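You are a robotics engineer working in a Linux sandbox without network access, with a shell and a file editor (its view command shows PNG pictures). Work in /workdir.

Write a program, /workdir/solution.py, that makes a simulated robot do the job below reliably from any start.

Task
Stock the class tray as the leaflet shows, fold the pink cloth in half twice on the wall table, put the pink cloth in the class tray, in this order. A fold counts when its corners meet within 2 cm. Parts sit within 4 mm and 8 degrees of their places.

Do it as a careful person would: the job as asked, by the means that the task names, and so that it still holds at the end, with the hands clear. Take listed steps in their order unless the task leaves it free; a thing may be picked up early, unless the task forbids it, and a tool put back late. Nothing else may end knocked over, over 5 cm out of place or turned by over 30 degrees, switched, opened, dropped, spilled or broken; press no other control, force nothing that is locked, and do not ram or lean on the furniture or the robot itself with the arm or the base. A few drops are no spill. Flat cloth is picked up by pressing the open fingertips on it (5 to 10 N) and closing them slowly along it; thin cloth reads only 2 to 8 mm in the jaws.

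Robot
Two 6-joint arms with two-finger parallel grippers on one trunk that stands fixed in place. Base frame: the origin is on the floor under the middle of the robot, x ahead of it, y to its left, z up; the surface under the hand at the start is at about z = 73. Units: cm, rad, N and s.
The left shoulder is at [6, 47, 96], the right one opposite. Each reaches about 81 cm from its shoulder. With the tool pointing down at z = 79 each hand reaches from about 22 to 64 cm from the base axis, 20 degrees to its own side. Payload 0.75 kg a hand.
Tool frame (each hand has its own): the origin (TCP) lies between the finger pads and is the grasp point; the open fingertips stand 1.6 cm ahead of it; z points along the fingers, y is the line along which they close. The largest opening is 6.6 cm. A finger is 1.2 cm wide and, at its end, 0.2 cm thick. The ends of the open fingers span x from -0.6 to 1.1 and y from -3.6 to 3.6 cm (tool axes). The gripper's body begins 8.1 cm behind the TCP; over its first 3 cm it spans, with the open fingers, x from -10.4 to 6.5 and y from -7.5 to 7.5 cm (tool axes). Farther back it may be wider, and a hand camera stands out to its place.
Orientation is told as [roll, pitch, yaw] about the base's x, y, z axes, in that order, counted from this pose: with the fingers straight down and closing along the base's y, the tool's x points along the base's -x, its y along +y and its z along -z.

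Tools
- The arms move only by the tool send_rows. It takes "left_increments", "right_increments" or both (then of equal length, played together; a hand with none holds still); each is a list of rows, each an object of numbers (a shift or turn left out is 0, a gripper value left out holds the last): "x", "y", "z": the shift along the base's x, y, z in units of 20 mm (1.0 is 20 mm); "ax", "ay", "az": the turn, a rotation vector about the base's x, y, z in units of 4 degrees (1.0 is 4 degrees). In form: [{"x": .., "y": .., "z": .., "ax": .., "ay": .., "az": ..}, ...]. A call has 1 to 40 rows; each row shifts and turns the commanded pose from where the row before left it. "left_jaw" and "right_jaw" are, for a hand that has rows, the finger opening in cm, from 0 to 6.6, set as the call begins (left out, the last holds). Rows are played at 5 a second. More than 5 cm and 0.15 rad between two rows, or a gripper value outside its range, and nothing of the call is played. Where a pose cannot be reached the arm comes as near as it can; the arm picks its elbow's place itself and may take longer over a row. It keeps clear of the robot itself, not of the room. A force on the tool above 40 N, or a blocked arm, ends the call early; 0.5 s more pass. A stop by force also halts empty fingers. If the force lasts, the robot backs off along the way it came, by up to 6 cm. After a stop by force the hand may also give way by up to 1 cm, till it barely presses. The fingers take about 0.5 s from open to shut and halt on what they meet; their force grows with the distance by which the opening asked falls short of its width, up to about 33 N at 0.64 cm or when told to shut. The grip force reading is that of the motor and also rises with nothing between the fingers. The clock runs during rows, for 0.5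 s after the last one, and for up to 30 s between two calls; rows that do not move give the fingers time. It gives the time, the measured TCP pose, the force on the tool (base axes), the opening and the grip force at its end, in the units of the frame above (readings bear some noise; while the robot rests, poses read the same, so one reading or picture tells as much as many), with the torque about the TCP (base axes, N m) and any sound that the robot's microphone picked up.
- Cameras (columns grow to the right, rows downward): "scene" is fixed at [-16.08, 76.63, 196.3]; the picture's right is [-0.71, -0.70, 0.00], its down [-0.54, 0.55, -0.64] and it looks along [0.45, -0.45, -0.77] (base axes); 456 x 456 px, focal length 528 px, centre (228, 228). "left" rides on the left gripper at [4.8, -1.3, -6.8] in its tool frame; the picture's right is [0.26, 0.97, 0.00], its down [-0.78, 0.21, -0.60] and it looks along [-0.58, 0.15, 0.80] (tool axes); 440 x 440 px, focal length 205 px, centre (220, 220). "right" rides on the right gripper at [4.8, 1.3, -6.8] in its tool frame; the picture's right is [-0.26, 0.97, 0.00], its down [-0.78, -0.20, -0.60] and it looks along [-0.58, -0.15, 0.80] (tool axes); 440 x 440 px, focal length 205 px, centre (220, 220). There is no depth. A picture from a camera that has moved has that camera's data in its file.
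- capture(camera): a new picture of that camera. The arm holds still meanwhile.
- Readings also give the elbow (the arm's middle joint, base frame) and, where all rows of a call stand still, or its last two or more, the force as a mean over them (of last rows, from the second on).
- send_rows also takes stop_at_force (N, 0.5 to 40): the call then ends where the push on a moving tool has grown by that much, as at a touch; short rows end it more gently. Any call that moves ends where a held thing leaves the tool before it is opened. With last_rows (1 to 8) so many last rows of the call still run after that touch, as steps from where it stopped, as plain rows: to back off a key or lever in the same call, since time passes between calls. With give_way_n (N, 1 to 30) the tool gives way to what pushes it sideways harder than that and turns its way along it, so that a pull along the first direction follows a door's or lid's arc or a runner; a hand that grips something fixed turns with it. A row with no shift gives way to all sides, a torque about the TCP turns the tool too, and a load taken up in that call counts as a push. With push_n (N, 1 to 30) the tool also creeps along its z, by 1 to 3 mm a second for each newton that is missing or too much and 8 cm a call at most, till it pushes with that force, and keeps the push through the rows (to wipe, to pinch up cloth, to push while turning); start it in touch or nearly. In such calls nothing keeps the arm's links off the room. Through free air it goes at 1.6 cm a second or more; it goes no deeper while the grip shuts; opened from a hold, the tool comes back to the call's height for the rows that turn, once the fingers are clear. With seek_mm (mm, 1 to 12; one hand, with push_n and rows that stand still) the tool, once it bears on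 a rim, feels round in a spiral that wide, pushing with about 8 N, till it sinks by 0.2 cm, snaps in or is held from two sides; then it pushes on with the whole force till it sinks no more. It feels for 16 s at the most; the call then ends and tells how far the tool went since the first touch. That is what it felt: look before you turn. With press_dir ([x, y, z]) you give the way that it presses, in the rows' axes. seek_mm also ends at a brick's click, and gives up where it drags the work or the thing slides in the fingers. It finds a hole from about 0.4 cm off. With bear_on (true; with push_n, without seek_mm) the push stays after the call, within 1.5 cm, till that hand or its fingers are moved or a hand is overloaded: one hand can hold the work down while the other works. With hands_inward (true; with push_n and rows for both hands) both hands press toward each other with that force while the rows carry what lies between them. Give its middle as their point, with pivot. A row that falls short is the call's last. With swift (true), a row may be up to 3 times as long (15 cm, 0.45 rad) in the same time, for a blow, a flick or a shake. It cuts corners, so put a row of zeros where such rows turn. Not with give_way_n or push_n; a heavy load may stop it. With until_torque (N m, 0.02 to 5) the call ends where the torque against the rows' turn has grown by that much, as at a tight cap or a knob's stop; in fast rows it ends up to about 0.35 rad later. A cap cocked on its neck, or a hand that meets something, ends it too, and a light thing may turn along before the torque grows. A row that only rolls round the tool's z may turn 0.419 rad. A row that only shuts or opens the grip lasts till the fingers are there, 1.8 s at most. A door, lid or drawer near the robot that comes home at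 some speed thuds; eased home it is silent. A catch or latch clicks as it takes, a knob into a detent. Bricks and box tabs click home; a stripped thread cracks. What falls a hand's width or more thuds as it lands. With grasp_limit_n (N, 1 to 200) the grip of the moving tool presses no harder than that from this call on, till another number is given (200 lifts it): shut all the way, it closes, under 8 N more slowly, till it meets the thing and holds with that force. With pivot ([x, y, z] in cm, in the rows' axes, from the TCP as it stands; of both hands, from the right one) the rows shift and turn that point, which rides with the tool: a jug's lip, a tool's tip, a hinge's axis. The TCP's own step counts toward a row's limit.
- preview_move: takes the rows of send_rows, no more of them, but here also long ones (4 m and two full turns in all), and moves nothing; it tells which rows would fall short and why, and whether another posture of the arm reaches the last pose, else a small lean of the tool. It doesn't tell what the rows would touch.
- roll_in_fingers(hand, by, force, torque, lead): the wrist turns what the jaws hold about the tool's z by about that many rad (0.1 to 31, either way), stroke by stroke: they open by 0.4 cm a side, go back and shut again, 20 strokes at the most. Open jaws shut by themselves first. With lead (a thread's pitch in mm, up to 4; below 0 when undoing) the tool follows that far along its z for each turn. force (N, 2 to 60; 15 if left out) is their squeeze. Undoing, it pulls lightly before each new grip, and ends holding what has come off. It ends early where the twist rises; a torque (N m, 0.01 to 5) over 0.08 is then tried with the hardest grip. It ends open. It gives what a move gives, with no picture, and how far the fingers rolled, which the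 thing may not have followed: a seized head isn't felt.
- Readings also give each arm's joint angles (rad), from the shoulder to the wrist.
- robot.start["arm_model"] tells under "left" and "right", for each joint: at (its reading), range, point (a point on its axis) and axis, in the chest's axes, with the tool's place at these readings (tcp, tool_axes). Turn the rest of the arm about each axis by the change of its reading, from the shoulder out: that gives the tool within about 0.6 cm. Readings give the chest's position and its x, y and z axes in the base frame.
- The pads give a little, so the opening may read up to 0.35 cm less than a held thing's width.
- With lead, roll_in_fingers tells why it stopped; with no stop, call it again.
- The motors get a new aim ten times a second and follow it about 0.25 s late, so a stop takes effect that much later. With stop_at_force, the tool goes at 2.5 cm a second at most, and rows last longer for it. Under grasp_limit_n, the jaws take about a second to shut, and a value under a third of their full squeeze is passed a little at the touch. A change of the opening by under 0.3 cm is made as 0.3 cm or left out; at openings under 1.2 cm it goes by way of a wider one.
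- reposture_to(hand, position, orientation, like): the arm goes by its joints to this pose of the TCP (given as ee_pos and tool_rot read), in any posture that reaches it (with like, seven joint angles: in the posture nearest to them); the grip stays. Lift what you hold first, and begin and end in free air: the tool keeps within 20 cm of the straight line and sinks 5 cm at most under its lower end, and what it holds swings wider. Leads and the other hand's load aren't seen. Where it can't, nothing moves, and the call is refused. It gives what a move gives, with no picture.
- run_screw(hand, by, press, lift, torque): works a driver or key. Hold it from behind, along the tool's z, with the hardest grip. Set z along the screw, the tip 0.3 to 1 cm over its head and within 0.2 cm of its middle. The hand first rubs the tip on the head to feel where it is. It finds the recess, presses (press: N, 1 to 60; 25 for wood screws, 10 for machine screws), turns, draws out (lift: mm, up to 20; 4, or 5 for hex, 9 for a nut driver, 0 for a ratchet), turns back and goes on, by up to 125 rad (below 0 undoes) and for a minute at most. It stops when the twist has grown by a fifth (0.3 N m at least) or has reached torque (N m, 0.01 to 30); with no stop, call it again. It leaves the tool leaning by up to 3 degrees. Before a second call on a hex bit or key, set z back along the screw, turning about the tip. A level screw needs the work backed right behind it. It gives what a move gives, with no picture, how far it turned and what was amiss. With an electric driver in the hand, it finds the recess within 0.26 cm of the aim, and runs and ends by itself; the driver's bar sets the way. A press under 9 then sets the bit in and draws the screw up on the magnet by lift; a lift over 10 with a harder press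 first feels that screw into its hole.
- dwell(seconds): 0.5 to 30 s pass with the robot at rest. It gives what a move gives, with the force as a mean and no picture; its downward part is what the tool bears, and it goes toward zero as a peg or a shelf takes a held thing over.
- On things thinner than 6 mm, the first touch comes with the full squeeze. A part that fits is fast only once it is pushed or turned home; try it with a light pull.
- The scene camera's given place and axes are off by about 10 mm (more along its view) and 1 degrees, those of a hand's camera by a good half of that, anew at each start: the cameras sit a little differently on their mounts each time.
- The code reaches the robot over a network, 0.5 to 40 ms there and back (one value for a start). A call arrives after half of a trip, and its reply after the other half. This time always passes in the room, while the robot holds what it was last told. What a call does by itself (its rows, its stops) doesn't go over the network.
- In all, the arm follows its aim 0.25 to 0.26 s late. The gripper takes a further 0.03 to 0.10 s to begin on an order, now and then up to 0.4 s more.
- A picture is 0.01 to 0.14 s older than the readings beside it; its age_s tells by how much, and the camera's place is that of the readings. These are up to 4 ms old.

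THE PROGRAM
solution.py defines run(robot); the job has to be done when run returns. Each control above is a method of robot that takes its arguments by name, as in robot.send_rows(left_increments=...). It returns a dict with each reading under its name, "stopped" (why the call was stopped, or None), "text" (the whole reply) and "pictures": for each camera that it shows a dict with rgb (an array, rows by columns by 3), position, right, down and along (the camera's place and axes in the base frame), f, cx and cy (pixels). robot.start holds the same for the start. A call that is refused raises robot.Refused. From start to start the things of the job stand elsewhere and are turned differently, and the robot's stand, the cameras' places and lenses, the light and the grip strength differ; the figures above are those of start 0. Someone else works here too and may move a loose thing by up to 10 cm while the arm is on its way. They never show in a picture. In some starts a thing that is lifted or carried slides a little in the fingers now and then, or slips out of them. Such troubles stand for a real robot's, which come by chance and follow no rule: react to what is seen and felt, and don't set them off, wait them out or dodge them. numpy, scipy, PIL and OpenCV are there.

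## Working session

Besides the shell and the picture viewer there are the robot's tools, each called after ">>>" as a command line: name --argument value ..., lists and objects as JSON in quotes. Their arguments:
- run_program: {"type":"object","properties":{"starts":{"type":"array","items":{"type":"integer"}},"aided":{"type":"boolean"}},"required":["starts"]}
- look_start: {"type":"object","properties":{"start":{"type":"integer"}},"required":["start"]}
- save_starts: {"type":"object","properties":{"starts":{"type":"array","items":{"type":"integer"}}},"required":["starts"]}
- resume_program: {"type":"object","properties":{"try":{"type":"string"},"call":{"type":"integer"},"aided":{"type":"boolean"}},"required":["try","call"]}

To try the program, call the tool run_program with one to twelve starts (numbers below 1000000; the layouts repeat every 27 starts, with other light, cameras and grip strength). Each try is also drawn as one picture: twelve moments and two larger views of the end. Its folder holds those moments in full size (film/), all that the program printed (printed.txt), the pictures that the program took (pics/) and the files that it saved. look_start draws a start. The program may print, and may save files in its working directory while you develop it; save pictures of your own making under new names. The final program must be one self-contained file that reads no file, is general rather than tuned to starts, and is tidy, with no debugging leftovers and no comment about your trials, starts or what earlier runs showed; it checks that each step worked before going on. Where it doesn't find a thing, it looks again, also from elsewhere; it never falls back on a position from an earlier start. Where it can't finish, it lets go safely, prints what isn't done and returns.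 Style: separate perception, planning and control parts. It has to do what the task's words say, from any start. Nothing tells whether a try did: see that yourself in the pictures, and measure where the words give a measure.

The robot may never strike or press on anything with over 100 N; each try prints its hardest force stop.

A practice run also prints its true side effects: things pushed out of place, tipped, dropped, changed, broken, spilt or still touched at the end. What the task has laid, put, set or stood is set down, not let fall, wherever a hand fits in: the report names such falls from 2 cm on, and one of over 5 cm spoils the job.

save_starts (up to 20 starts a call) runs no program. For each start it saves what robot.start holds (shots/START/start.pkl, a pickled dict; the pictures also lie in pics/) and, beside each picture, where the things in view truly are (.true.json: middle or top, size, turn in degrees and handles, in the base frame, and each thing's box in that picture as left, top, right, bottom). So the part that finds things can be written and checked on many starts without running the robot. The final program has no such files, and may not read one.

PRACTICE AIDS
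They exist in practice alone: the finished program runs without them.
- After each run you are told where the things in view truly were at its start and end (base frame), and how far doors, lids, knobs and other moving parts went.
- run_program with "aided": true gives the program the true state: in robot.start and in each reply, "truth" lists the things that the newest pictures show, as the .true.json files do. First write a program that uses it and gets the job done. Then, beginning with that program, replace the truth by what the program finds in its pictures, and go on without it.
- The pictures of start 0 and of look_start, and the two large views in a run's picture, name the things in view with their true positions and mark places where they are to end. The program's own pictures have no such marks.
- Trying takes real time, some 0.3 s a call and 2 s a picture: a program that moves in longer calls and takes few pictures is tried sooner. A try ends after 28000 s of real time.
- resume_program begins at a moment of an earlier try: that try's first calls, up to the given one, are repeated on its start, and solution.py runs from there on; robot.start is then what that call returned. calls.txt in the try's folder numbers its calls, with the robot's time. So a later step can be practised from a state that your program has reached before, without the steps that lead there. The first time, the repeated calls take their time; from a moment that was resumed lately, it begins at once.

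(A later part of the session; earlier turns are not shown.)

```bash
cd /workdir; cat src/i_fold.py src/r_fold.py
```

```text
# ======================================================================================
# Planning: the cloth
# ======================================================================================

AHEAD, LEFT = np.eye(3)[:2]
PINCH_INSET, PINCH_OPENING = 1.4, 3.2  # how far inside its edge the cloth is pinched, and how much goes into the jaws
OVERHANG, CREASE_Y, CREASE_YAW, PACKET_END = 1.45, 3.2, radians(3), 53.0
EDGE_BITE = 1.6  # how far inside the strip's near end the left hand grips it
FLAP = np.array([3.1, 3.8, -2.2])  # where the open corner comes to lie, from the left fingertips that let it go
RIGHT_LAG = 0.8  # the crease's end reaches that much farther from the right fingertips
CREASE_TILT, EDGE_TILT, SCOOP_TILT = 40, 50, 52
SCOOP_DEPTH, SPINE_BITE = 2.2, 3.1  # how far a finger slides under the packet on the table, and once it has risen


def tip_pose(kinematics, point, axes, toward=None, tip=TIP):
    """The fingertips at a point, leaning as far as the arm needs: toward the given way, else away from the shoulder."""
    toward = heading(bearing(point - kinematics.shoulder)) if toward is None else toward
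    for lean in np.radians(np.arange(70)):
        leaning = rot(np.cross(toward, UP) * lean) @ axes
        pose = Pose(point - leaning @ tip, leaning)
        if kinematics.wrist_range(pose) < 59.0 and kinematics.inverse(pose)[1] < 1.17:
            break
    return pose


def keyed(keys, count):
    """So many steps along straight lines through the keys, the first key left out."""
    shares = np.linspace(0, len(keys) - 1, count + 1)[1:]
    return np.array([np.interp(shares, np.arange(len(keys)), column) for column in np.transpose(keys)]).T


def eased(count):
    return (1 - np.cos(np.linspace(0, pi, count))) / 2


def plan_slide(kinematics, room, near_edge):
    """For each hand, where to press on the cloth and how to slide it, so that its near edge comes to this x."""
    slides = []
    for arm, near, far in zip(kinematics, room.cloth[[3, 0]], room.cloth[[2, 1]]):
        shift, inward = (near_edge - near[0]) * AHEAD, 3.0 * arm.sign * LEFT
        leading, trailing = (far, near) if near_edge > room.cloth[[3, 0], 0].mean() else (near, far)
        for back in np.arange(3.5, 12):
            point = leading + back * unit(trailing - leading) + inward
            farthest = point + np.maximum(shift, 0)
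            ends = [tip_pose(arm, farthest, rot_y(-lean) @ tool_axes(bearing(farthest - arm.shoulder))) for lean in np.radians([0, 10, 20])]
            end = max(ends, key=lambda end: min(clearance(end, 0.0, room.fixtures()), 1.5))
            if clearance(end, 0.0, room.fixtures()) >= 1.5 and end.R[2, 2] < -0.85:
                break
        slides.append((end.shifted(point - farthest), shift - 0.2 * inward))
    return slides


def plan_pinches(kinematics, corners):
    """Both hands on the line that halves the cloth, closing across it, their cameras to the right."""
    ends = (corners[2] + corners[3]) / 2, (corners[0] + corners[1]) / 2
    along = unit(ends[1] - ends[0])
    return [tip_pose(arm, end + PINCH_INSET * inward, tool_axes(bearing(-along)), inward)
            for arm, end, inward in zip(kinematics, ends, (along, -along))]


def holding_pose(kinematics, point, tilt, roll=0.0, opening=0.0):
    """The fingers slanting toward the other hand, the lower fingertip at the point; a roll turns what they hold over, away from the robot."""
    side = kinematics.sign
    axes = tool_axes(side * radians(83), radians(tilt), -side * radians(90 + roll))
    return tip_pose(kinematics, point, axes, tip=TIP - [0, side * opening / 2, 0])


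def plan_first_fold(kinematics, pinches, hang, table_front):
    """Three pairs of paths: lift the cloth until it hangs double, turn it by a quarter, and lay it down to the right.

    The strip then runs away from the robot, and its near end sticks out over the table's edge.
    """
    tips = [pinch(TIP) for pinch in pinches]
    middle, span, sweep = np.mean(tips, 0), norm(tips[0] - tips[1]) / 2 + 0.35, 7.5 + (hang - 2.8) / 0.9
    end = np.array([table_front - OVERHANG - 0.35 + PINCH_INSET + span, CREASE_Y, CLOTH_Z])
    lifted, top = middle + (hang + 3) * UP - 2 * LEFT, end + sweep * LEFT + (hang + 2) * UP

    def poses(centre, turned, laid):
        half = span * heading((1 - turned) * bearing(tips[0] - tips[1]) + turned * CREASE_YAW)
        axes = [pinch.toward(Pose(pinch.p, last), turned).R for pinch, last in zip(pinches, (tool_axes(0, radians(33)), tool_axes(0)))]
        return (tip_pose(kinematics[0], centre + half, axes[0]),
                tip_pose(kinematics[1], centre - half, rot(AHEAD * radians(CREASE_TILT) * laid) @ axes[1]))

    stages = ([poses(middle + s * (lifted - middle), 0, 0) for s in np.linspace(0.4, 1, 8)],
              [poses(lifted + s * (top - lifted), s, 0) for s in np.r_[eased(28), np.ones(5)]],
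              [poses(end + (1 - s) * sweep * LEFT + np.interp(s * sweep, [0, 1.5, 7.5, sweep], [hang + 0.6, hang - 0.7, hang - 1.5, 1.3]) * UP, 1, s)
               for s in np.linspace(0, 1, 25)])
    return [list(zip(*stage)) for stage in stages]


def plan_edge_scoop(kinematics, edge, inward, roll):
    """Two paths for the left hand: down beside cloth that sticks out over the table's edge, then under it and up.

    A roll takes the hand's camera farther from the robot's body.
    """
    down = [(-1.9, 6, 6, 43, 1), (-2.0, 4, 1, 43, 1), (-1.9, 2.5, -2.5, 43, 1)]
    under = [(-1.7, -0.3, -2.9, 43, 1), (-1.6, -1.8, -2.9, 43, 1), (-1.4, -2.0, -0.6, 46, 1), (-1.0, -2.4, 0.4, EDGE_TILT, 0.5),
             (inward, -2.7, 0.4, EDGE_TILT, 0)]
    return [[holding_pose(kinematics, edge + place, tilt, share * roll, 6.0) for *place, tilt, share in keys] for keys in (down, under)]


class SecondFold:
    """Paths for two hands that hold the strip's near corners and turn them over like a page.

    A key is the place of the left fingertips, their tilt, and the hands' roll.
    """

    def __init__(self, kinematics, tips):
        self.kinematics, self.start = kinematics, tips[0]
        self.apart = (tips[1][1] - tips[0][1] + 0.3) * LEFT

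    def paths(self, keys, count):
        left, right = self.kinematics
        poses = []
        for *point, tilt, roll in keyed(keys, count):
            across = point + self.apart - np.interp(roll, [90, 150], [0, RIGHT_LAG]) * AHEAD
            poses.append((holding_pose(left, np.array(point), tilt, roll), holding_pose(right, across, CREASE_TILT, min(roll, 145))))
        return list(zip(*poses))

    def key(self, x, height, *angles):
        return (x, self.start[1], TABLE_Z + height, *angles)

    def lift(self, far_end):
        """Lifting the held end draws the far one to the packet's place; then the hands pass over the line of the fold."""
        x, half, height = self.start[0], (far_end - self.start[0] - FLAP[0]) / 2, far_end - PACKET_END + 5.8
        fold, top = PACKET_END - half - FLAP[0], self.key(x, height, 45, 55)
        up = self.paths([(*self.start, EDGE_TILT, 0), self.key(x + 0.3, 0.5 * height, 46, 30), top], 16)
        over = self.paths([top, self.key(fold, half + 0.6, 42, 90), self.key(fold + 0.38 * half, 0.88 * half, 42, 105),
                           self.key(fold + 0.62 * half, 0.6 * half, 42, 120)], 24)
        return up, over

    def close(self, here, corner):
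        goal = corner - FLAP
        between = 0.25 * here + 0.75 * goal + 0.8 * UP
        return self.paths([(*here, 42, 120), (*between, 46, 160), (*goal, EDGE_TILT, 180)], 16)


def scooping_pose(kinematics, point, azimuth, tilt, opening=0.0):
    """The right hand with its fingers slanting toward the azimuth, the lower fingertip at the point; the wrist stays near its middle."""
    side = 1 if azimuth < pi / 4 else -1
    return tip_pose(kinematics, point, tool_axes(azimuth, radians(tilt), side * pi / 2), tip=TIP + [0, side * opening / 2, 0])


def plan_scoop(kinematics, corners):
    """The point of the packet's spine to take and the azimuth to come from, as near the middle and as square as the arm's reach allows."""
    for step in range(8):
        spine = (corners[0] + corners[3]) / 2 + 0.3 * step * unit(corners[0] - corners[3])
        azimuth = radians(12 + 2.5 * step)
        pose = scooping_pose(kinematics, spine + SCOOP_DEPTH * heading(azimuth), azimuth, SCOOP_TILT, 6.6)
        if pose.R[2, 2] < 0.001 - cos(radians(SCOOP_TILT)) and kinematics.inverse(pose)[1] < 1.15:
            break
    return spine, azimuth


def plan_stowing(kinematics, tray, grip, azimuth, hang):
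    """Two paths for the right hand: lift the packet by its spine and turn it, then trail it over the tray's left rim and lay it down."""
    across = wrap(2 * bearing(tray.pose.R[:, 0])) / 2 + pi / 2
    middle = tray.pose([tray.COMPARTMENT, 0, tray.FLOOR])
    lift = [scooping_pose(kinematics, grip + ahead * heading(azimuth) + z * UP, azimuth, tilt)
            for ahead, z, tilt in ((1, 4, 45), (3, 10, 35), (5, hang + 4, 20))]
    lay = [scooping_pose(kinematics, middle + v * heading(across) + z * UP, across - 0.6 * azimuth, tilt)
           for v, z, tilt in ((19, hang + 3.5, 15), (14, hang - 0.5, 25), (8, 0.62 * hang, 35), (1, 0.4 * hang, 43),
                              (-3.4, 3.2, 46), (-5.8, 1.7, 46), (-6.1, 1.0, 46))]
    return lift + lay[:1], lay[1:]


# ======================================================================================
# The job: the cloth
# ======================================================================================

STRETCH = 0.9
STRIP_LOOKS = [(17, 22, 92, 0, 5, 0), (6, 22, 90, 0, 0, 0)]


class Folder:
    """Shifts the cloth, folds it twice and lays it in the tray."""

    def __init__(self, station):
        self.station, self.room = station, station.room
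        self.left, self.right = self.arms = station.arms
        self.kinematics = [arm.kinematics for arm in self.arms]
        self.size = cloth_size(self.room.cloth)
        self.hang = (self.size[0] - PINCH_OPENING) / 2 + 0.3

    def touch_down(self, poses, opening, force):
        """Bring both hands down on the cloth until they press on it and hold it taut between them."""
        for arm, pose in zip(self.arms, poses):
            self.station.travel(arm, pose.shifted(-7 * arm.kinematics.sign * LEFT), jaw=opening)
        glide(self.arms, [pose.shifted(3 * UP) for pose in poses], 2.5)
        glide(self.arms, [pose.shifted(1.0 * UP) for pose in poses], 0.7)
        for arm, pose in 2 * list(zip(self.arms, poses)):
            miss = (pose(TIP) - arm.pose(TIP)) * [1, 1, 0]
            if norm(miss) > 0.2:
                arm.nudge(TIP, arm.pose(TIP) + miss)
        glide(self.arms, [pose.shifted(0.4 * UP) for pose in poses], 0.2)
        glide(self.arms, [pose.shifted(-0.2 * UP) for pose in poses], 0.2)
        press({arm: [{"y": -arm.kinematics.sign * STRETCH / 4 / ROW_SHIFT}] * 4 + [{}] for arm in self.arms}, force)

    def lift_off(self, height):
        glide(self.arms, [arm.pose.shifted(height * UP) for arm in self.arms], 1.0)

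    def slide(self, near_edge):
        poses, shifts = zip(*plan_slide(self.kinematics, self.room, near_edge))
        self.touch_down(poses, 0.0, 4)
        say('  pressed', [(a.pose.p - p.p, a.force[2].item()) for a, p in zip(self.arms, poses)], shifts)  #D
        press({arm: [dict(zip("xyz", (shift / ROW_SHIFT / 8).tolist()))] * 8 + [{}] for arm, shift in zip(self.arms, shifts)}, 4)
        say('  slid', [(a.pose.p - p.p, a.force[2].item()) for a, p in zip(self.arms, poses)])  #D
        self.lift_off(4)
        self.station.look_for_cloth()

    def clear_front_strip(self):
        """Slide the open cloth back until a spool has room in front of it."""
        for _ in range(3):
            say('strip', *bare_spot(self.room), tcloth())  #D
            if bare_spot(self.room)[1] > 5.8:
                return
            self.slide(self.room.low[0] + 6.8)

    def draw_near(self):
        """Slide the open cloth forward, off the leaflet's foot; that also smooths it."""
        self.station.look_for_cloth()
        for _ in range(2):
            if self.room.cloth[[0, 3], 0].mean() > self.room.low[0] + 2.5:
                self.slide(self.room.low[0] + 0.7)

    def aim_pinches(self):
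        """Each hand looks from above its own end of the cloth, so that its camera's errors are its own."""
        corners = self.room.cloth.copy()
        for arm, pose, own_end in zip(self.arms, plan_pinches(self.kinematics, corners), ([2, 3], [0, 1])):
            self.station.travel(arm, pose.shifted(15 * UP), jaw=6.6)
            seen = find_cloth([arm.look()])
            dbgcloth('aim', seen - corners)  #D
            if abs(seen - corners)[own_end].max() < 1.5:
                corners[own_end] = seen[own_end]
        return plan_pinches(self.kinematics, corners)

    @staticmethod
    def shut(arm):
        """Grip cloth; a bunch that keeps the fingers apart gets a chance to settle."""
        arm.jaws(0.0, 3)
        for _ in range(2):
            if arm.width > 0.55:
                say('  JAM', arm.width)  #D
                arm.jaws(1.8, 3)
                arm.jaws(0.0, 5)

    def pinch(self):
        """Pinch up both ends of the line that halves the cloth; gives the hands' poses there."""
        for _ in range(4):
            self.draw_near()
            poses = self.aim_pinches()
            c0 = own()  #D
            self.touch_down(poses, PINCH_OPENING, 10)
            level_fingertips(self.arms, 10)
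            press({arm: [{}] * 10 for arm in self.arms}, 10, jaw=0.0, grasp_limit_n=7.5)
            play({arm: [{}] * 3 for arm in self.arms}, 0.0, grasp_limit_n=200)
            say('  grab', [(a.pose.p - p.p, a.width, round(degrees(acos(-p.R[2, 2])))) for a, p in zip(self.arms, poses)])  #D
            self.right.look(); dbg(None, '', None); say('P pinch', PINCH_OPENING, None if c0 is None else (own() - c0)[[0, 3, 1, 2], 0])  #D
            self.lift_off(3)
            glide(self.arms, [pose.shifted(5 * UP) for pose in poses], 1.0)
            self.right.look(); c0 = own(); say('P tent', [a.width for a in self.arms], None if c0 is None else np.array([2 * (c0[i, 0].mean() - a.pose(TIP)[0]) for a, i in zip(self.arms, ([0, 3], [1, 2]))]))  #D
            if all(arm.holds_cloth for arm in self.arms):
                return poses
            say('TROUBLE pinch')  #D
            glide(self.arms, [pose.shifted(1.0 * UP) for pose in poses], 1.0)
            play({arm: [{}] * 4 for arm in self.arms}, 6.6)
            self.lift_off(6)
        raise Trouble("the cloth could not be pinched up")

    def lead(self, paths):
        done = move_together(self.arms, paths)
        say('  led', [(a.pose.p - p[-1].p, a.width) for a, p in zip(self.arms, paths)])  #D
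        if not done or not all(arm.holds_cloth for arm in self.arms):
            raise Trouble("the cloth slipped out of the fingers")

    @staticmethod
    def withdraw(arm, opening, shift):
        """Open the fingers and draw them out of the cloth."""
        arm.jaws(opening, 3)
        arm.move(arm.pose.shifted(shift), step=1.0)
        arm.move(arm.pose.shifted(8 * UP), step=2.0)

    def look_at_strip(self, places):
        front = self.room.low[0]
        views = []
        for place in places:
            self.station.go(self.left, look_pose(self.left, front + place[0], *place[1:]), jaw=6.6)
            views.append(self.left.look())
        dbgcloth('strip', find_cloth(views, depth=self.size[1]))  #D
        return find_cloth(views, depth=self.size[1])

    def first_fold(self):
        """Halve the cloth and draw its near end over the table's edge; the right hand keeps its hold. Gives the strip's corners."""
        front = self.room.low[0]
        for paths in plan_first_fold(self.kinematics, self.pinch(), self.hang, front):
            self.lead(paths)
            shot('f1', self.left, (self.left.pose(TIP) + self.right.pose(TIP)) / 2)  #D
        self.withdraw(self.left, 2.5, -3 * self.left.pose.R[:, 2])
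        corners = self.look_at_strip(STRIP_LOOKS)
        for _ in range(3):
            missing = OVERHANG - self.overhang(corners)
            say('  missing', missing)  #D
            if not missing > 0.4:
                break
            self.right.move(self.right.pose.shifted(-min(missing - 0.2, 2.0) * AHEAD), step=0.5)
            corners = self.look_at_strip(STRIP_LOOKS[::-1])
        return corners

    def overhang(self, strip):
        """How far the open corner sticks out over the table's edge, judged from both ends of the strip."""
        return self.room.low[0] - np.nanmean([strip[3, 0], strip[2, 0] - self.size[1]])

    def take_open_corner(self, corners):
        """Reach under the open corner where it sticks out over the table's edge, and grip both layers."""
        arm = self.left
        edge, inward = np.array([self.room.low[0], corners[3, 1] - 0.6, TABLE_Z]), EDGE_BITE - self.overhang(corners)
        scoops = [plan_edge_scoop(arm.kinematics, edge, inward, roll) for roll in (8, 20, 30, 40)]
        self.station.go(arm, scoops[0][0][0], jaw=6.0)
        down, under = next((scoop for scoop in scoops if arm.can_follow(scoop[0] + scoop[1])), scoops[-1])
        say('  scoop', scoops.index([down, under]))  #D
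        arm.move(*down, step=1.2)
        arm.move(*under, step=0.6)
        shot('under', arm, edge, under[-1])  #D
        for opening, rise in ((3.6, 0.5), (1.6, 0.8), (0.0, 1.0)):
            arm.move(holding_pose(arm.kinematics, edge + [inward, -2.7, rise], EDGE_TILT, 0, opening), step=1.0, jaw=opening)
        self.shut(arm)
        shot('shut', arm, edge); self.right.look(); dbg(None, '', None)  #D
        if not arm.holds_cloth:
            raise Trouble("the left hand could not take the cloth's corners")

    def match_corners(self, corner):
        """Bring each held corner over the one that lies below it; gives the left one's place."""
        corners = [corner, corner - self.size[0] / 2 * LEFT]
        for _ in range(3):
            corners = [far_corner(arm.look(), near, -arm.kinematics.sign) for arm, near in zip(self.arms, corners)]
            misses = [near - FLAP - lag * AHEAD - arm.pose(TIP) for arm, near, lag in zip(self.arms, corners, (0, RIGHT_LAG))]
            shifts = [np.array([miss[0], misses[0][1], 0]).clip(-1.5, 1.5) for miss in misses]
            dbgcloth('corner', np.array([corners[0], shifts[0], corners[1], shifts[1]]))  #D
            if norm(shifts, axis=1).max() < 0.25:
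                break
            glide(self.arms, [arm.pose.shifted(shift) for arm, shift in zip(self.arms, shifts)], 0.4)
        return corners[0]

    def second_fold(self, strip):
        """Gives the middle of the packet."""
        self.take_open_corner(strip)
        tips = [arm.pose(TIP) for arm in self.arms]
        plan = SecondFold(self.kinematics, tips)
        for paths in plan.lift(strip[2, 0]):
            self.lead(paths)
        corner = far_corner(self.left.look(), np.array([PACKET_END, self.left.pose(TIP)[1] + FLAP[1], CLOTH_Z]), 1)
        dbgcloth('free end', np.array([corner]))  #D
        self.lead(plan.close(self.left.pose(TIP), corner - 0.5 * AHEAD))
        corner = self.match_corners(corner)
        shot('closed', self.left, corner); self.right.look(); dbg(None, '', None)  #D
        self.withdraw(self.right, 2.0, [0, -3.5, 1.5])
        self.station.go(self.right, self.right.pose.shifted(-12 * LEFT))
        self.withdraw(self.left, 1.5, [0, 4.0, 1.5])
        shot('done', self.left, corner)  #D
        return corner - [self.size[1] / 4, self.size[0] / 4, 0]

    def find_packet(self, near):
        """The corners of the twice folded cloth, which should lie near this point."""
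        views = []
        for pose in looks_round(self.right.kinematics, self.room, near):
            self.station.travel(self.right, pose, jaw=6.6)
            views.append(self.right.look())
            corners = find_cloth(views)
            dbgcloth('packet', corners)  #D
            if len(views) > 1 and not np.isnan(corners).any():
                return corners
        raise Trouble("the folded cloth is nowhere to be seen")

    def fold(self):
        """Gives the corners of the packet."""
        corners = self.find_packet(self.second_fold(self.first_fold()))
        say('packet size', cloth_size(corners) - self.size[::-1] / 2)  #D
        if abs(cloth_size(corners) - self.size[::-1] / 2).max() > 2.5:
            raise Trouble("the second fold did not come out even")
        return corners

    def work_upper_finger(self, point, azimuth, tilt, openings):
        """Open or shut the right hand while its lower finger stays where it is."""
        for opening in openings:
            self.right.move(scooping_pose(self.right.kinematics, point, azimuth, tilt, opening), step=1.0, jaw=opening)

    def scoop(self, corners):
        """Slip a finger under the packet's spine and grip it; gives the place and the azimuth of the grip."""
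        arm = self.right
        spine, azimuth = plan_scoop(arm.kinematics, corners)
        before, under = (scooping_pose(arm.kinematics, spine + u * heading(azimuth), azimuth, SCOOP_TILT, 6.6) for u in (-1.5, SCOOP_DEPTH))
        say('  clear', degrees(azimuth), clearance(before, 6.6, self.room.fixtures()), arm.kinematics.inverse(before))  #D
        self.station.travel(arm, before, jaw=6.6)
        arm.move(before.shifted(2.5 * UP), step=2.0)
        arm.move(before, step=1.0)
        say('  low', arm.pose.p - before.p, arm.force)  #D
        arm.move(under, step=0.6)
        say('  under', arm.pose.p - under.p, arm.force); shot('under', arm, spine)  #D
        grip = spine + SPINE_BITE * heading(azimuth)
        for opening, rise in ((6.6, 0.7), (4.5, 1.1), (2.5, 1.45), (1.2, 1.7), (0.0, 1.7)):
            self.work_upper_finger(grip + rise * UP, azimuth, SCOOP_TILT, [opening])
        self.shut(arm)
        shot('spine', arm, spine)  #D
        return grip, azimuth

    def take_packet(self, corners):
        """Gives the place and the azimuth of the grip; a thin reading means only the outer layer, a thick one a bunch."""
        arm = self.right
        for least, most in 3 * [(0.215, 0.55)] + [(0.15, 0.55), (0.05, 1.0)]:
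            grip, azimuth = self.scoop(corners)
            if least < arm.width < most:
                return grip, azimuth
            say('TROUBLE scoop')  #D
            self.work_upper_finger(grip + 0.8 * UP, azimuth, SCOOP_TILT, [3.0])
            self.withdraw(arm, 3.0, 0.7 * UP - 5.0 * heading(azimuth))
            corners = self.find_packet(corners.mean(0))
        raise Trouble("the folded cloth could not be picked up")

    def stow(self, corners):
        arm, tray = self.right, self.room.tray
        grip, azimuth = self.take_packet(corners)
        for path in plan_stowing(arm.kinematics, tray, grip, azimuth, cloth_size(corners)[0] - SPINE_BITE):
            if not arm.move(*path, step=1.2) or not arm.holds_cloth:
                raise Trouble("the cloth slipped out of the fingers")
            shot('stow', arm, tray.pose([tray.COMPARTMENT, 0, 0]))  #D
        azimuth = bearing(path[-1].R[:, 2])
        self.work_upper_finger(path[-1](TIP), azimuth, 46, (1.5, 3.0))
        arm.move(arm.pose.shifted(2.5 * UP - 3.5 * heading(azimuth)), step=1.0)
        corners = self.find_packet(tray.pose([tray.COMPARTMENT, 0, 0]))
        say('stowed', tray.pose.local(corners)[:, :2].ravel(), tcloth())  #D
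        if not tray.contains(corners):
            raise Trouble("the cloth does not lie wholly in the tray's big compartment")
```

```bash
cd /workdir; cat exp/s3.py; cat exp/dbg.py; sed -n 130,297p src/h_plan.py
```

```text
def go(robot):
    no=int(os.getcwd().split('start')[-1])
    G['cloth_only']=270<=no<1000;G['limit']=1100
    real_run(robot)
import pickle,os,time
np.set_printoptions(precision=2,suppress=True,linewidth=170)
OUT=open('out.txt','w');G={}
def say(*a): print(*[f'{x:.2f}' if isinstance(x,float) else x for x in a],file=OUT,flush=True)
class Rec:
    def __init__(s,robot): s.r=robot; s.start=robot.start; s.Refused=robot.Refused; s.truth=robot.start.get('truth'); s.n=0; G['r']=s; s.t=0
    def __getattr__(s,name):
        def call(**k):
            if s.n>G.get('limit',900): raise RuntimeError('call limit')
            r=getattr(s.r,name)(**k); s.n+=1
            if name=='capture': s.truth=r.get('truth')
            else:
                s.t=r.get('t',s.t)
                if r.get('stopped'): say('STOP',s.n,r['stopped'][:200])
            return r
        return call
_look=Arm.look
def look(s):
    G['v']=v=_look(s);G['im']=None;return v
Arm.look=look
def canvas():
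    if G.get('im') is None: G['im']=cv2.resize(np.clip(G['v'].rgb,0,255).astype(np.uint8)[...,::-1],None,fx=2,fy=2,interpolation=cv2.INTER_CUBIC)
    return G['im']
def dots(pts,col):
    v=G['v'];u=v.project(pts);im=canvas()
    for p in u[v.sees(u)]: cv2.circle(im,tuple(np.round((p*2+.5)*4).astype(int).tolist()),5,col,-1,cv2.LINE_AA,2)
    cv2.imwrite(f"d{G['r'].n:04d}.jpg",im[::-1,::-1],[cv2.IMWRITE_JPEG_QUALITY,92])
def truth(name): return [t for t in G['r'].truth or [] if name in t['name']]
def dbg(arm,tag,part,*more):
    v=G['v'];G['part']=part
    pickle.dump(dict(rgb=v.rgb.astype(np.float16),cam=(v.camera.p,v.camera.R),tool=(v.tool.p,v.tool.R),free=v.free,f=v.f,part=part and (part.colour,part.centre,part.axis),tag=tag,truth=G['r'].truth),open(f"v{G['r'].n:04d}.pkl",'wb'))
    if part is None: return dots(np.array([[0,0,300.]]),(0,0,0))
    dots(part_outline(part,v.camera.p)[0],(0,255,0))
    t=G['t']=min(truth(part.kind.name),key=lambda t:norm(t['centre']-part.centre),default=None)
    say(' ',G['r'].n,tag,part.centre,f'fit {part.fit:.2f}',*more,*(('t-e',t['centre']-part.centre,t['tilt']) if t else ()))
def dbgtray(arm,tray):
    dots(tray.pose(tray.edges(tray.pose.local(G['v'].camera.p),G['room'].stocked)[0]),(0,0,255))
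    T=[t for t in truth('class tray') if 'centre' in t]
    if T and G.get('t'):
        P=Pose([*T[0]['centre'][:2],73],rot_z(radians(T[0]['yaw']+90)))
        say('    REL',G['part'].kind.name,P.local(G['t']['centre'])-tray.pose.local(G['part'].centre),T[0]['centre'][:2],T[0]['yaw'],f'{tray.fit:.2f}')
def desc(m):
    if m.pose is None: return 'NONE'
    z=m.pose.R[:,2];return f"cost {m.cost:.1f} lean {degrees(acos(-z[2])):.0f} az {degrees(bearing(z)):.0f} open {m.opening:.1f}"
real_run=run
def run(robot):
    robot=Rec(robot);t0=time.time()
    try: go(robot)
    except Exception:
        import traceback;say(traceback.format_exc()[-700:])
    say('end',robot.n,robot.t,time.time()-t0,time.process_time())
def own():
    t=truth('cloth');return np.array(t[0]['own_corners']) if t else None
def fm(c): return ' | '.join(' '.join(f'{v:.1f}' for v in p) for p in c)+f" spread {norm(c[:,None]-c,axis=2).max():.1f}"
def tcloth(): return None if own() is None else fm(own())
def dbgcloth(tag,c):
    ok=~np.isnan(c).any(1);dots(np.vstack([edge_points([G['v']])[0],[[0,0,300.]]]),(255,0,0))
    if ok.sum()>1: dots(np.vstack([np.linspace(a,b,30) for a,b in zip(c[ok],np.roll(c[ok],1,0))]),(0,255,0))
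    say(' ',G['r'].n,tag,c[:,:2].ravel(),'T',tcloth())
def shot(tag,arm,O,goal=None):
    arm.look();dbg(None,tag,None);c=own();say('P',G['r'].n,tag,'' if c is None else fm(c-O),arm.width,'tip',arm.pose(TIP)-O,*(('miss',arm.pose.p-goal.p) if goal else ()))

def keep(st,*more):
    r=st.robot
    st.robot=st.left.robot=st.right.robot=None
    import types,sys
    m=sys.modules.setdefault(Station.__module__,types.ModuleType(Station.__module__));m.__dict__.update({k:v for k,v in globals().items() if isinstance(v,type)})
    pickle.dump((st,more),open(f'state{r.n}.pkl','wb'));say('KEPT',r.n)
    st.robot=st.left.robot=st.right.robot=r
def restore(robot,src,again=False,at=-1):
    import glob,types,sys
    m=sys.modules.setdefault(Station.__module__,types.ModuleType(Station.__module__));m.__dict__.update({k:v for k,v in globals().items() if isinstance(v,type)})
    no=os.getcwd().split('start')[-1];f=sorted(glob.glob(f'/workdir/runs/{src}_start{no}/state*.pkl'))[at]
    st,more=pickle.load(open(f,'rb'));st.robot=st.left.robot=st.right.robot=robot;robot.n=int(f.split('state')[-1][:-4]);G['room']=st.room
    if again:
        robot.n=0
        for a in st.arms: a.take(robot.start);a.guess_aim(0.5)
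    return st,*more
        yield abs(shift) + 8 * abs(skew), Pose(part.centre + (height + shift) * part.axis - axes @ PAD, axes)


Move = namedtuple("Move", "cost pose opening", defaults=(np.inf, None, 0.0))


def best_move(moves):
    return min(moves, key=lambda move: move.cost, default=Move())


def plan_grasp(kinematics, room, part, pitch, thorough):
    """The best way to take a part with the fingers at this angle to its axis."""
    obstacles, floors, kind, moves = room.obstacles(part), room.floors(), part.kind, []
    for cost, pose in grasp_poses(part, pitch, thorough):
        cost += posture_cost(kinematics, pose)
        if cost == np.inf:
            continue
        for spare in (2.1, 1.2):
            opening = min(2 * kind.radius + spare, 6.6)
            tips = np.vstack([pose(hand_points(width)[:16]) for width in (opening, 2 * kind.radius)])
            rise = max((0.75 if part.upright else 0.2) - distances(floors, tips).min(), 0)
            lifted = pose.shifted(rise * unit(UP - pose.R[2, 1] * pose.R[:, 1]))
            bite = (lifted(hand_points(0)[:16]) - part.centre)[:, 2].min() - (0.4 if part.upright else -0.2) * min(kind.half, 1)
            if bite < 0 or (part.upright and kind is not SPOOL):
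                gap = clearance(lifted, opening, obstacles, floors)
                moves.append(Move(cost + crowding_cost(gap) + 0.8 * (2.1 - spare) + 0.5 * rise, lifted, opening))
    return best_move(moves)


def holding_poses(held, goal, step=10):
    """Tool poses that bring a held part (given in the tool's frame) to the goal."""
    frame = axis_frame(held.axis)
    if not goal.upright:
        side = unit(np.cross(held.axis, np.cross([0, 1, 0], held.axis)))
        frame = np.c_[np.cross(side, held.axis), side, held.axis]
    return [Pose(goal.centre - spin @ frame.T @ held.centre, spin @ frame.T) for spin in spins(goal, step)]


def plan_release(kinematics, room, held, goals, heights=(0.0,), present=None, thorough=False):
    """The best pose for letting go at one of the goals (cost, part); the part may be let go a little high."""
    obstacles, moves = room.obstacles(held), []
    floors = [Box(floor.pose.shifted(-0.25 * UP), -floor.half, floor.half) for floor in room.floors()]
    for goal_cost, goal in goals:
        for pose in holding_poses(held, goal, 5 if thorough and goal.upright else 10):
            cost = goal_cost + posture_cost(kinematics, pose)
            if present and norm(present.p - pose.p) < 12:
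                cost += min(10 * present.gap(pose)[1], 2.0)
            for height, spare in product(heights, (2.1, 0.8)) if cost < np.inf else ():
                opening, raised = min(2 * held.kind.radius + spare, 6.6), pose.shifted(height * UP)
                gap = clearance(raised, opening, obstacles, floors)
                fall_cost = 2 * height + 40 * (height > 2)
                moves.append(Move(cost + crowding_cost(gap) + fall_cost + 0.3 * (2.1 - spare), raised, opening))
    return best_move(moves)


def mouth_of(part):
    """Where the part's foot enters its cup or meets its peg, in the tray's frame."""
    return np.r_[part.place[:2], MOUTHS[part.kind]]


def release_heights(part):
    return (0.0, 0.6, 1.2, 1.7, 2.4) if part.kind is SPOOL else (0.0,)


def plan_carry(kinematics, room, part, goals, heights=(0.0,), thorough=False):
    """The grasp that suits both where the part is and where it is to go."""
    moves = []
    for pitch in np.radians(np.arange(-20, 56, 5) if part.upright else np.arange(40, 141, 5 if thorough else 10)):
        grasp = plan_grasp(kinematics, room, part, pitch, thorough)
        cost = grasp.cost + 3 * (pitch - BEST_PITCH[part.kind]) ** 2 * part.upright
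        if cost < best_move(moves).cost:
            release = plan_release(kinematics, room, part.moved(grasp.pose.inverse()), goals, heights, thorough=thorough)
            moves.append(grasp._replace(cost=cost + release.cost))
    return best_move(moves)


def plan_closely(plan, kinematics, room, *details):
    """The best move that a planner finds; hard cases get a closer search and may come nearer to the leaflet."""
    moves = []
    for thorough, margin in ((False, 0.0), (True, 0.0), (True, 0.7), (True, 1.4)):
        move = plan(kinematics, room.trimmed(margin), *details, thorough=thorough)
        moves.append(move._replace(cost=move.cost + 5 * margin))
        if best_move(moves).cost < 18:
            break
    return best_move(moves)


def spare_spot(room, part):
    """The freest spot on the near part of the board, for a part that is in the way."""
    points = room.board.pose(grid(np.arange(-12, 13), np.arange(-6, 7), [BOARD_TOP]))
    points = points[points[:, 0] < room.board.pose.p[0]]
    return points[np.argmax(distances(room.obstacles(part), points + UP))]


def relay_spot(room, shoulders, part):
    """A smooth, free spot on the cloth that both hands reach."""
    points, creases = room.spots
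    span = np.max([norm((points - shoulder)[:, :2], axis=1) for shoulder in shoulders], 0)
    room_round = distances(room.obstacles(part), points + UP)
    return points[np.argmin(span + 500 * creases + 3 * np.maximum(7 - room_round, 0))]


def bare_spot(room):
    """Where both hands reach the bare strip between the table's front edge and the cloth, and its width there."""
    near_edge, ys = room.cloth[[0, 3]], np.arange(-8.0, 5.0)
    widths = np.minimum(np.interp(ys, near_edge[:, 1], near_edge[:, 0]) - room.low[0], 9.0)
    best = np.argmax(np.minimum(widths, 7.0) - 0.03 * abs(ys + 2))
    return np.array([room.low[0] + widths[best] / 2 + 0.1, ys[best], TABLE_Z]), widths[best]


def relay_goals(part, spot):
    """Standing on the spot, or else lying there, best with the cap toward the robot."""
    goals = [(0.0, replace(part, centre=spot + part.kind.half * UP, axis=UP))]
    if not part.upright:
        goals += [(10 + 2 * turn ** 2, replace(part, centre=spot + part.kind.radius * UP, axis=heading(pi + turn)))
                  for turn in np.radians(np.arange(-180, 180, 20))]
    return goals


def looks_round(kinematics, room, point):
    """Poses from which the hand's camera sees the surroundings of a point from several sides."""
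    away, poses = (point - kinematics.shoulder) * [1, 1, 0], []
    for short, aside in ((5, -8), (5, 8), (15, 5), (15, -5)):
        azimuth = bearing(away) + aside / norm(away)
        for span in np.clip(norm(away) - short, 28, 60) - np.arange(0, 20, 3):
            lean = radians(np.interp(span, (50, 60), (-12, 15)))
            pose = Pose(kinematics.shoulder + span * heading(azimuth) - 4 * UP, tool_axes(azimuth, lean))
            if kinematics.reaches(pose) and clearance(pose, 6.6, room.obstacles()) > 1.5:
                poses.append(pose)
                break
    return poses


def raised(pose, load=None):
    """The pose, lifted until the hand and its load are above all that stands on the table."""
    points = hand_points(6.6) if load is None else np.vstack([hand_points(6.6), load.hull()])
    return pose.shifted(max(TRAVEL_Z - pose(points)[:, 2].min(), 0) * UP)


def tightness(route, solids):
    """How much the hand crowds the solids anywhere along a route."""
    total = 0.0
    for here, there in zip(route, route[1:]):
        count = ceil(here.gap(there)[0] / 2.0 + 0.1)
        total += sum(max(2.0 - clearance(here.toward(there, (step + 0.5) / count), 6.6, solids), 0) ** 3 for step in range(count))
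    return total


def plan_route(kinematics, room, start, goal, load=None):
    """Poses from above the start to above the goal, swung by the joints and drawn in where needed."""
    ends = [raised(start, load), raised(goal, load)]
    first, last = (kinematics.inverse(pose) for pose in ends)
    count = max(2, ceil(abs(last - first).max() / 0.15))
    routes = []
    for inward, haste in ((0, 3), (5, 3), (10, 3), (16, 3), (10, 8), (16, 8)):
        route = []
        for share in np.arange(1, count) / count:
            pose = kinematics.forward(first + share * (last - first))
            pull = inward * min(1, haste * share, haste * (1 - share)) * unit((kinematics.shoulder - pose.p) * [1, 1, 0])
            route.append(raised(pose.shifted(pull), load))
        straight_wrists = sum(q[4] < 0.15 or abs(q[3]) > 1.8 for q in map(kinematics.inverse, route))
        route = [ends[0], *route, ends[1]]
        routes.append((tightness(route, room.fixtures()) + 0.02 * inward * haste + 2 * straight_wrists * (inward > 0), route))
        if routes[-1][0] < 1.0:
            break
    return min(routes, key=lambda route: route[0])[1]
```

```bash
cd /workdir; tail -n 32 runs/092_start2040/calls.txt | cut -c1-170; sed -n 1,95p src/e_room.py
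```

```text
647 842.7 s reposture_to
648 844.3 s send_rows
649 845.8 s send_rows
650 847.4 s send_rows
651 855.9 s send_rows
652 864.1 s send_rows
653 864.1 s capture
654 865.8 s send_rows
655 865.8 s capture
656 869.8 s send_rows
657 871.3 s send_rows
658 872.4 s send_rows
659 874.5 s send_rows
660 875.6 s send_rows
661 876.6 s send_rows
662 877.5 s send_rows
663 878.4 s send_rows
664 879.3 s send_rows
665 880.5 s send_rows
666 889.0 s send_rows
667 894.7 s send_rows
668 901.0 s send_rows
669 901.8 s send_rows
670 903.0 s send_rows
671 904.5 s send_rows
672 905.6 s send_rows
673 908.0 s send_rows
674 908.0 s capture
675 910.1 s send_rows
676 910.1 s capture
677 911.3 s send_rows
678 912.0 s send_rows
# ======================================================================================
# Perception: table, board, leaflet and tray
# ======================================================================================

TABLE_DEPTH, TABLE_WIDTH = 47.5, 100.0
BOARD_TOP, LEAFLET_WIDTH = 0.6, 42.0


def find_table(views, cloth):
    """The near right and far left corners of the table top, from its front edge and its left edge."""
    top = TopView(views, (20, -20), (88, 76), TABLE_Z)
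    xs, ys = top.points[:, 0, 0], top.points[0, :, 1]
    bare = (cv2.erode(top.count.astype(np.uint8), None) > 0) & (inset(top.points.reshape(-1, 3), cloth) < -0.3).reshape(top.count.shape)
    steps = [abs(np.gradient(top.tones, axis=axis)).sum(2) * bare for axis in (0, 1)]
    front = np.argmax(np.percentile(steps[0][:, ys < 42], 45, axis=1) * (xs < cloth[:, 0].min() + 1))
    depth = slice(front, front + round(TABLE_DEPTH / top.CELL))
    left = np.argmax(np.percentile(steps[1][depth], 15, axis=0) * (ys > cloth[:, 1].max() + 15))
    corner = top.points[front, left]
    return corner - [0, TABLE_WIDTH, 0], corner + [TABLE_DEPTH, 0, 0]


def find_rectangle(top, mask, size, yaws):
    """The pose of a rectangle that covers most of the mask, and the share of it that does."""
    best = (0.0, None)
    half = int(hypot(*size) / 2 / top.CELL) + 1
    cells = np.stack(np.meshgrid(*[np.arange(-half, half + 1) * top.CELL] * 2, indexing="ij"), -1)
    for yaw in yaws:
        kernel = (abs(cells @ rot_z(yaw)[:2, :2]) < np.array(size) / 2).all(2).astype(np.float32)
        cover = cv2.filter2D(mask.astype(np.float32), -1, kernel / kernel.sum(), borderType=cv2.BORDER_CONSTANT)
        if cover.max() > best[0]:
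            middle = top.points[cover > cover.max() - 0.002].mean(0)
            best = (cover.max(), Pose([middle[0], middle[1], TABLE_Z], rot_z(yaw)))
    return best[::-1]


class Board:
    """The wooden board with four rings at one end."""

    SIZE = (31.0, 19.0)
    RINGS = np.array([(11.6, v, 0.0) for v in (-6.9, -2.3, 2.3, 6.9)])

    def __init__(self, pose):
        self.pose = pose

    def solids(self):
        length, width = np.array(self.SIZE) / 2
        return ([Box(self.pose, (-length, -width, -2), (length, width, BOARD_TOP))]
                + [Cylinder(ring, UP, 1.6, 0, 2.2) for ring in self.pose(self.RINGS)])


def find_board(views, low, high):
    top = TopView(views, low + [0, TABLE_WIDTH / 2, 0], high, TABLE_Z + BOARD_TOP)
    wood = (top.tones[..., 1] > 0.1) & (top.tones[..., 1] < 0.5) & (top.tones[..., 2] < -0.2)
    pose, cover = find_rectangle(top, wood, Board.SIZE, np.radians(np.arange(-20, 21, 1.5)))
    if cover < 0.5:
        return None
    ends = [pose, pose.turned(pi * UP)]
    holes = [np.concatenate([view.sample(view.project(end(Board.RINGS + 2.0 * UP))).mean(1) for view in views]) for end in ends]
    return Board(ends[np.argmin(np.median(holes, 1))])


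def find_leaflet(views, low, high):
    """A box round the leaning leaflet, from the line where its warm white sheet meets the table."""
    top = TopView(views, (high[0] - 22, low[1]), high, TABLE_Z)
    bright, red, blue = np.moveaxis(top.tones, -1, 0)
    paper = np.where((abs(red - 0.05) < 0.1) & (abs(blue) < 0.1) & (top.count > 0), bright + 3 * red, -9)
    foot = np.clip((np.roll(paper, -3, 0) - bright - 3 * np.clip(red, 0, 0.02)) / 0.2, 0, 1)
    foot[-20:] = 0
    pose, cover = find_rectangle(top, foot, (0.5, LEAFLET_WIDTH), np.radians(np.arange(-10, 10.1, 0.5)))
    if cover < 0.3:
        return None
    half = LEAFLET_WIDTH / 2 + 1.0
    return Box(Pose(pose.p, pose.R @ rot_y(radians(15))), (-0.4, -half, 0), (12, half, 32))


class Tray:
    """The class tray; its axes are: toward the rack, left, up."""

    LENGTH, WIDTH, FLOOR, RIM = 17.5, 11.45, 0.5, 2.05
    DIVIDER, COMPARTMENT = (5.48, 6.11, 2.22), -5.75
    PEGS, PEG_RADIUS, PEG_TOP = np.array([(13.54, 7.8, 0.0), (13.54, -7.8, 0.0)]), 0.41, 6.47
    CUPS = ([(np.array([14.03, v, 0]), 1.33, 1.72, 1.83) for v in (2.19, -2.19)]
            + [(np.array([8.26, v, 0]), 0.82, 1.21, 2.76) for v in (6.9, 2.3, -2.3, -6.9)])
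    BRIGHT, BLUE, WOOD, ANY = range(4)

    def __init__(self, pose, fit=0.0):
        self.pose, self.fit = pose, fit

    def solids(self):
        u, v, pose = self.LENGTH, self.WIDTH, self.pose
        return ([Box(pose, (-u, -v, -2), (u, v, self.FLOOR)),
                 Box(pose, (self.DIVIDER[0], -v, 0), (self.DIVIDER[1], v, self.DIVIDER[2]))]
                + [Box(pose, (-u, side - 0.25, 0), (u, side + 0.25, self.RIM)) for side in (0.25 - v, v - 0.25)]
                + [Box(pose, (end - 0.25, -v, 0), (end + 0.25, v, self.RIM)) for end in (0.25 - u, u - 0.25)]
                + [Cylinder(pose(peg), pose.R[:, 2], self.PEG_RADIUS, 0, self.PEG_TOP) for peg in self.PEGS]
```

```bash
cd /workdir; cat src/m_arm.py | sed -n 1,249p; cat src/w_run.py
```

```text
# ======================================================================================
# Control
# ======================================================================================

TOOL_DOWN = np.diag([-1.0, 1.0, -1.0])
ROW_SHIFT, ROW_TURN = 2.0, radians(4.0)
WAIST, SHOULDER, ELBOW, WRIST = 0, 1, 2, 4


class Lag:
    """How far each soft joint trails its command, learnt while the arm works."""

    FRICTION = np.radians([0.15, 0.6, 0.3, 0.25, 0.3, 0.3])
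    PER_TORQUE = np.radians([0.0, 0.06, 0.04, 0.0, 0.0, 0.0])
    SAG = np.radians([0.0, -0.13, -0.12, 0.0, 0.0, 0.0])

    def __init__(self, kinematics):
        self.kinematics = kinematics
        prior = np.stack([np.zeros(6), self.SAG, self.FRICTION, self.PER_TORQUE], 1)
        self.normal = np.tile(np.diag([0.1, 10.0, 0.5, 30.0]), (6, 1, 1))
        self.moment = np.einsum("jab,jb->ja", self.normal, prior)
        self.weights = prior
        self.recent = np.zeros((2, 6))

    def features(self, q, way):
        load = np.r_[0, self.kinematics.weight_torques(q), 0, 0, 0]
        return np.stack([np.ones(6), load, way, way * abs(load)], 1)

    def expected(self, q, way):
        return (self.features(q, way) * self.weights).sum(1) + (self.recent * [1 - way, 1 + way]).sum(0) / 2

    def learn(self, q, way, lag, moved):
        x = self.features(q, way) * moved[:, None]
        self.normal += x[:, :, None] * x[:, None, :]
        self.moment += x * lag[:, None]
        self.weights = np.linalg.solve(self.normal, self.moment[..., None])[..., 0]
        self.recent *= ~moved
        self.correct(way * moved, lag - self.expected(q, way))

    def correct(self, way, miss):
        """Allow for what the joints have just fallen short by, until they next turn far."""
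        self.recent += 0.55 * np.clip(miss, -0.01, 0.01) * [way < 0, way > 0]


class Arm:
    """Moves one hand to true poses, allowing for joint friction and joint offsets."""

    def __init__(self, robot, side):
        self.robot, self.side = robot, side
        self.kinematics = Kinematics(side)
        self.camera = HandCamera(self.kinematics)
        self.lag = Lag(self.kinematics)
        self.offsets = np.zeros(6)
        self.way, self.turned_at = np.zeros(6), np.zeros(6)
        self.take(robot.start)
        self.aim = self.q.copy()
        self.aim_known = False
        self.load = self.other = None

    def take(self, reply):
        turn = Rotation.from_euler("xyz", reply[self.side + "_tool_rot"]).as_matrix()
        self.read = Pose(reply[self.side + "_ee_pos"], turn @ TOOL_DOWN)
        self.q = self.kinematics.inverse(self.read, np.delete(reply[self.side + "_joint angles"], 2))
        self.width = reply[self.side + "_width"]
        self.force = np.array(reply[self.side + "_contact_force"])
        self.reply = reply

    @property
    def pose(self):
        return self.kinematics.forward(self.q + self.offsets)

    @property
    def holds_cloth(self):
        return 0.05 < self.width < 1.0

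    def angles(self, pose, near=None):
        """The joint readings at which the tool truly has this pose."""
        return self.kinematics.inverse(pose, (self.q if near is None else near) + self.offsets) - self.offsets

    def jump(self, pose):
        """Go to a pose through free air by the joints; the command is exactly known afterwards."""
        q = self.kinematics.inverse(pose) - self.offsets
        self.way = np.sign(q - self.q)
        aim = q + self.lag.expected(q, self.way)
        goal = self.kinematics.forward(aim)
        orientation = Rotation.from_matrix(goal.R @ TOOL_DOWN).as_euler("xyz")
        self.take(self.robot.reposture_to(hand=self.side, position=goal.p.tolist(), orientation=orientation.tolist(),
                                          like=np.insert(aim, 2, 0.0).tolist()))
        self.aim, self.aim_known = aim, True

    def renew_aim(self):
        """In free air, set a command that was only reckoned."""
        if not self.aim_known and self.q[WRIST] > 0.2:
            with suppress(self.robot.Refused):
                self.jump(self.pose)

    def trace(self, poses, step):
        """Joint angles along straight lines through the poses, easing out at the end."""
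        here, q, angles = self.pose, self.q, []
        for pose in poses:
            shift, turn = here.gap(pose)
            count = max(1, ceil(shift / step), ceil(turn / (0.035 * step)))
            for share in np.arange(1, count + 1) / count:
                q = self.angles(here.toward(pose, share), q)
                angles.append(q)
            here = pose
        before = angles[-2] if len(angles) > 1 else self.q
        if abs(q - before).max() > 0.02:
            angles.insert(-1, 0.25 * before + 0.75 * q)
        return angles

    def aims(self, angles, least=radians(0.1)):
        """Commands that lead each joint by its friction in the way that it turns."""
        aims, last, self.turned_at = [], self.q, self.q
        for q in angles:
            turning = abs(q - last) > least
            way = np.where(turning, np.sign(q - last), self.way)
            self.turned_at = np.where(way != self.way, last, self.turned_at)
            self.way, last = way, np.where(turning, q, last)
            aims.append(q + self.lag.expected(q, self.way))
        return aims

    def rows(self, aims):
        rows, here = [], self.kinematics.forward(self.aim)
        for aim in aims:
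            pose = self.kinematics.forward(aim)
            shift, turn = here.gap(pose)
            count = max(1, ceil(shift / 4.8), ceil(turn / 0.145))
            values = np.r_[(pose.p - here.p) / ROW_SHIFT, rot_vector(pose.R @ here.R.T) / ROW_TURN] / count
            rows += [dict(zip(("x", "y", "z", "ax", "ay", "az"), values.tolist()))] * count
            here = pose
        self.aim = aims[-1]
        return rows

    def guess_aim(self, friction=1.0):
        """Reckon the command from the readings after a call has changed it by itself."""
        self.aim = self.q + friction * self.lag.expected(self.q, self.way)
        self.aim_known = False

    def review(self):
        """Learn from the joints that have just slid: their lag if the command is known, else the command."""
        slid = (self.q - self.turned_at) * self.way
        if abs(self.aim - self.q - self.lag.expected(self.q, self.way)).max() > radians(3.0):
            say('  LOST AIM', self.side, np.degrees(self.aim - self.q), self.q)  #D
            self.guess_aim()
        elif self.aim_known:
            self.lag.learn(self.q, self.way, self.aim - self.q, slid > radians(1.0))
        else:
            self.aim = np.where(slid > radians(0.6), self.q + self.lag.expected(self.q, self.way), self.aim)

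    def move(self, *poses, step=3.0, **options):
        return follow({self: self.trace(poses, step)}, **options)

    def can_follow(self, poses):
        """Whether the robot would play this path to its end."""
        rows = copy(self).rows(self.trace(poses, 2.5))
        return "fall short" not in self.robot.preview_move(**{self.side + "_increments": rows[:40]})["text"]

    def turns_to(self, point, target, joints):
        return self.kinematics.nudge(self.q + self.offsets, point, target, joints)

    def turn(self, *turns, free=True):
        """Turn some joints a little from where they are; the others rest in the middle of their friction."""
        angles, self.way = [self.q + turn for turn in turns], np.zeros(6)
        if play({self: self.rows(self.aims(angles, radians(0.025)))}) and free:
            self.lag.correct(self.way, angles[-1] - self.q)

    def nudge(self, point, target):
        """Correct the place of a point of the tool without the shoulder, which sticks the most."""
        self.turn(self.turns_to(point, target, [WAIST, ELBOW, WRIST]))

    def jaws(self, width, rows=2, **options):
        """Work the fingers while no joint leans on its friction, so that the hand keeps still."""
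        self.way = np.zeros(6)
        play({self: self.rows([self.q + self.lag.expected(self.q, self.way)] * rows)}, width, **options)

    def picture(self):
        return self.robot.capture(camera=self.side)["pictures"][self.side]

    def look(self):
        return self.camera.view(self.picture(), self.q, self.offsets, self.width)


def play(rows, jaw=None, **options):
    """Send each arm its rows; false if the robot stopped, which sets both arms' commands to where they are."""
    first_arm, count = next(iter(rows)), max(map(len, rows.values()))
    for first in range(0, count, 40):
        call = {arm.side + "_increments": (own + [{}] * (count - len(own)))[first:first + 40] for arm, own in rows.items()}
        call.update({arm.side + "_jaw": float(jaw) for arm in rows if jaw is not None})
        reply = first_arm.robot.send_rows(**call, **options)
        for arm in (first_arm, first_arm.other):
            arm.take(reply)
            if reply["stopped"]:
                arm.guess_aim(0.0)
        if reply["stopped"]:
            return False
    return True


def follow(angles, **options):
    """Lead each arm through its list of joint angles."""
    done = play({arm: arm.rows(arm.aims(own)) for arm, own in angles.items()}, **options)
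    for arm in angles if done else ():
        arm.review()
    return done


def move_together(arms, paths, **options):
    """Move both hands along paths with equally many close poses."""
    angles = {arm: [arm.q] for arm in arms}
    for arm, path in zip(arms, paths):
        for pose in path:
            angles[arm].append(arm.angles(pose, angles[arm][-1]))
    return follow({arm: own[1:] for arm, own in angles.items()}, **options)


def glide(arms, goals, step=1.5, **options):
    """Move both hands straight to their goals."""
    gaps = np.array([arm.pose.gap(goal) for arm, goal in zip(arms, goals)])
    count = max(2, ceil((gaps / (step, 0.08)).max()))
    shares = np.arange(1, count + 1) / count
    return move_together(arms, [[arm.pose.toward(goal, share) for share in shares] for arm, goal in zip(arms, goals)], **options)


def press(rows, force, **options):
    """Play rows while the fingertips press on the table; the soft arms would skid outward under a push straight down."""
    play(rows, push_n=force, press_dir=[-0.37, 0, -0.93], **options)
    for arm in rows:
        arm.guess_aim(0.0)


def level_fingertips(arms, force):
    """Tilt the pressing hands in small steps until both fingertips of each bear alike."""
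    ways = dict.fromkeys(arms, 0)
    for _ in range(8):
        rows = {}
        for arm in arms:
            closing = arm.pose.R[:, 1]
            tilt = degrees(closing[2]) + 0.1
            way = -np.sign(tilt) * (abs(tilt) > 0.13)
            step = way * radians(0.75 * abs(tilt) + (0.08 if way == ways[arm] else 0.25))
            turn = unit(np.cross(closing, UP)) * step / ROW_TURN
            rows[arm], ways[arm] = [{"ax": turn[0], "ay": turn[1]}, {}], way or ways[arm]
        say('  tilt', [round(degrees(a.pose.R[2, 1]), 2) for a in arms])  #D
        if not any(own[0]["ax"] or own[0]["ay"] for own in rows.values()):
            return
        press(rows, force)


# ======================================================================================
# The job as a whole
# ======================================================================================

def work(station, to_do):
    """Do the steps in their order, striking each off the list once it is seen to have worked."""
    station.get_to_know_room()
    stocker, folder = Stocker(station), Folder(station)
    G['room'] = r = station.room; say('room', G['r'].n, r.low, r.tray.fit, len(r.parts), np.degrees(station.left.offsets), np.degrees(station.right.offsets))  #D
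    folder.clear_front_strip()
    for part in leaflet_parts():
        if G.get('cloth_only'): break  #D
        stocker.stock(part)
        say('DONE', part, G['r'].n, G['r'].t)  #D
        to_do.pop(0)
    keep(station, folder)  #D
    packet = folder.fold()
    say('DONE fold', G['r'].n); keep(station, folder, packet)  #D
    to_do.pop(0)
    folder.stow(packet)
    say('DONE stow', G['r'].n)  #D
    to_do.pop(0)


def run(robot):
    station = Station(robot)
    to_do = [f"stock the {part}" for part in leaflet_parts()] + ["fold the cloth twice", "put the cloth in the tray"]
    try:
        work(station, to_do)
        print("The tray is stocked and the folded cloth lies in it.")
    except (Trouble, robot.Refused) as trouble:
        print(f"Stopped, because {trouble}. Not done: {', '.join(to_do)}.")
        import traceback; say('FAILED', traceback.format_exc()[-500:])  #D
    with suppress(robot.Refused):
        station.let_go()
```

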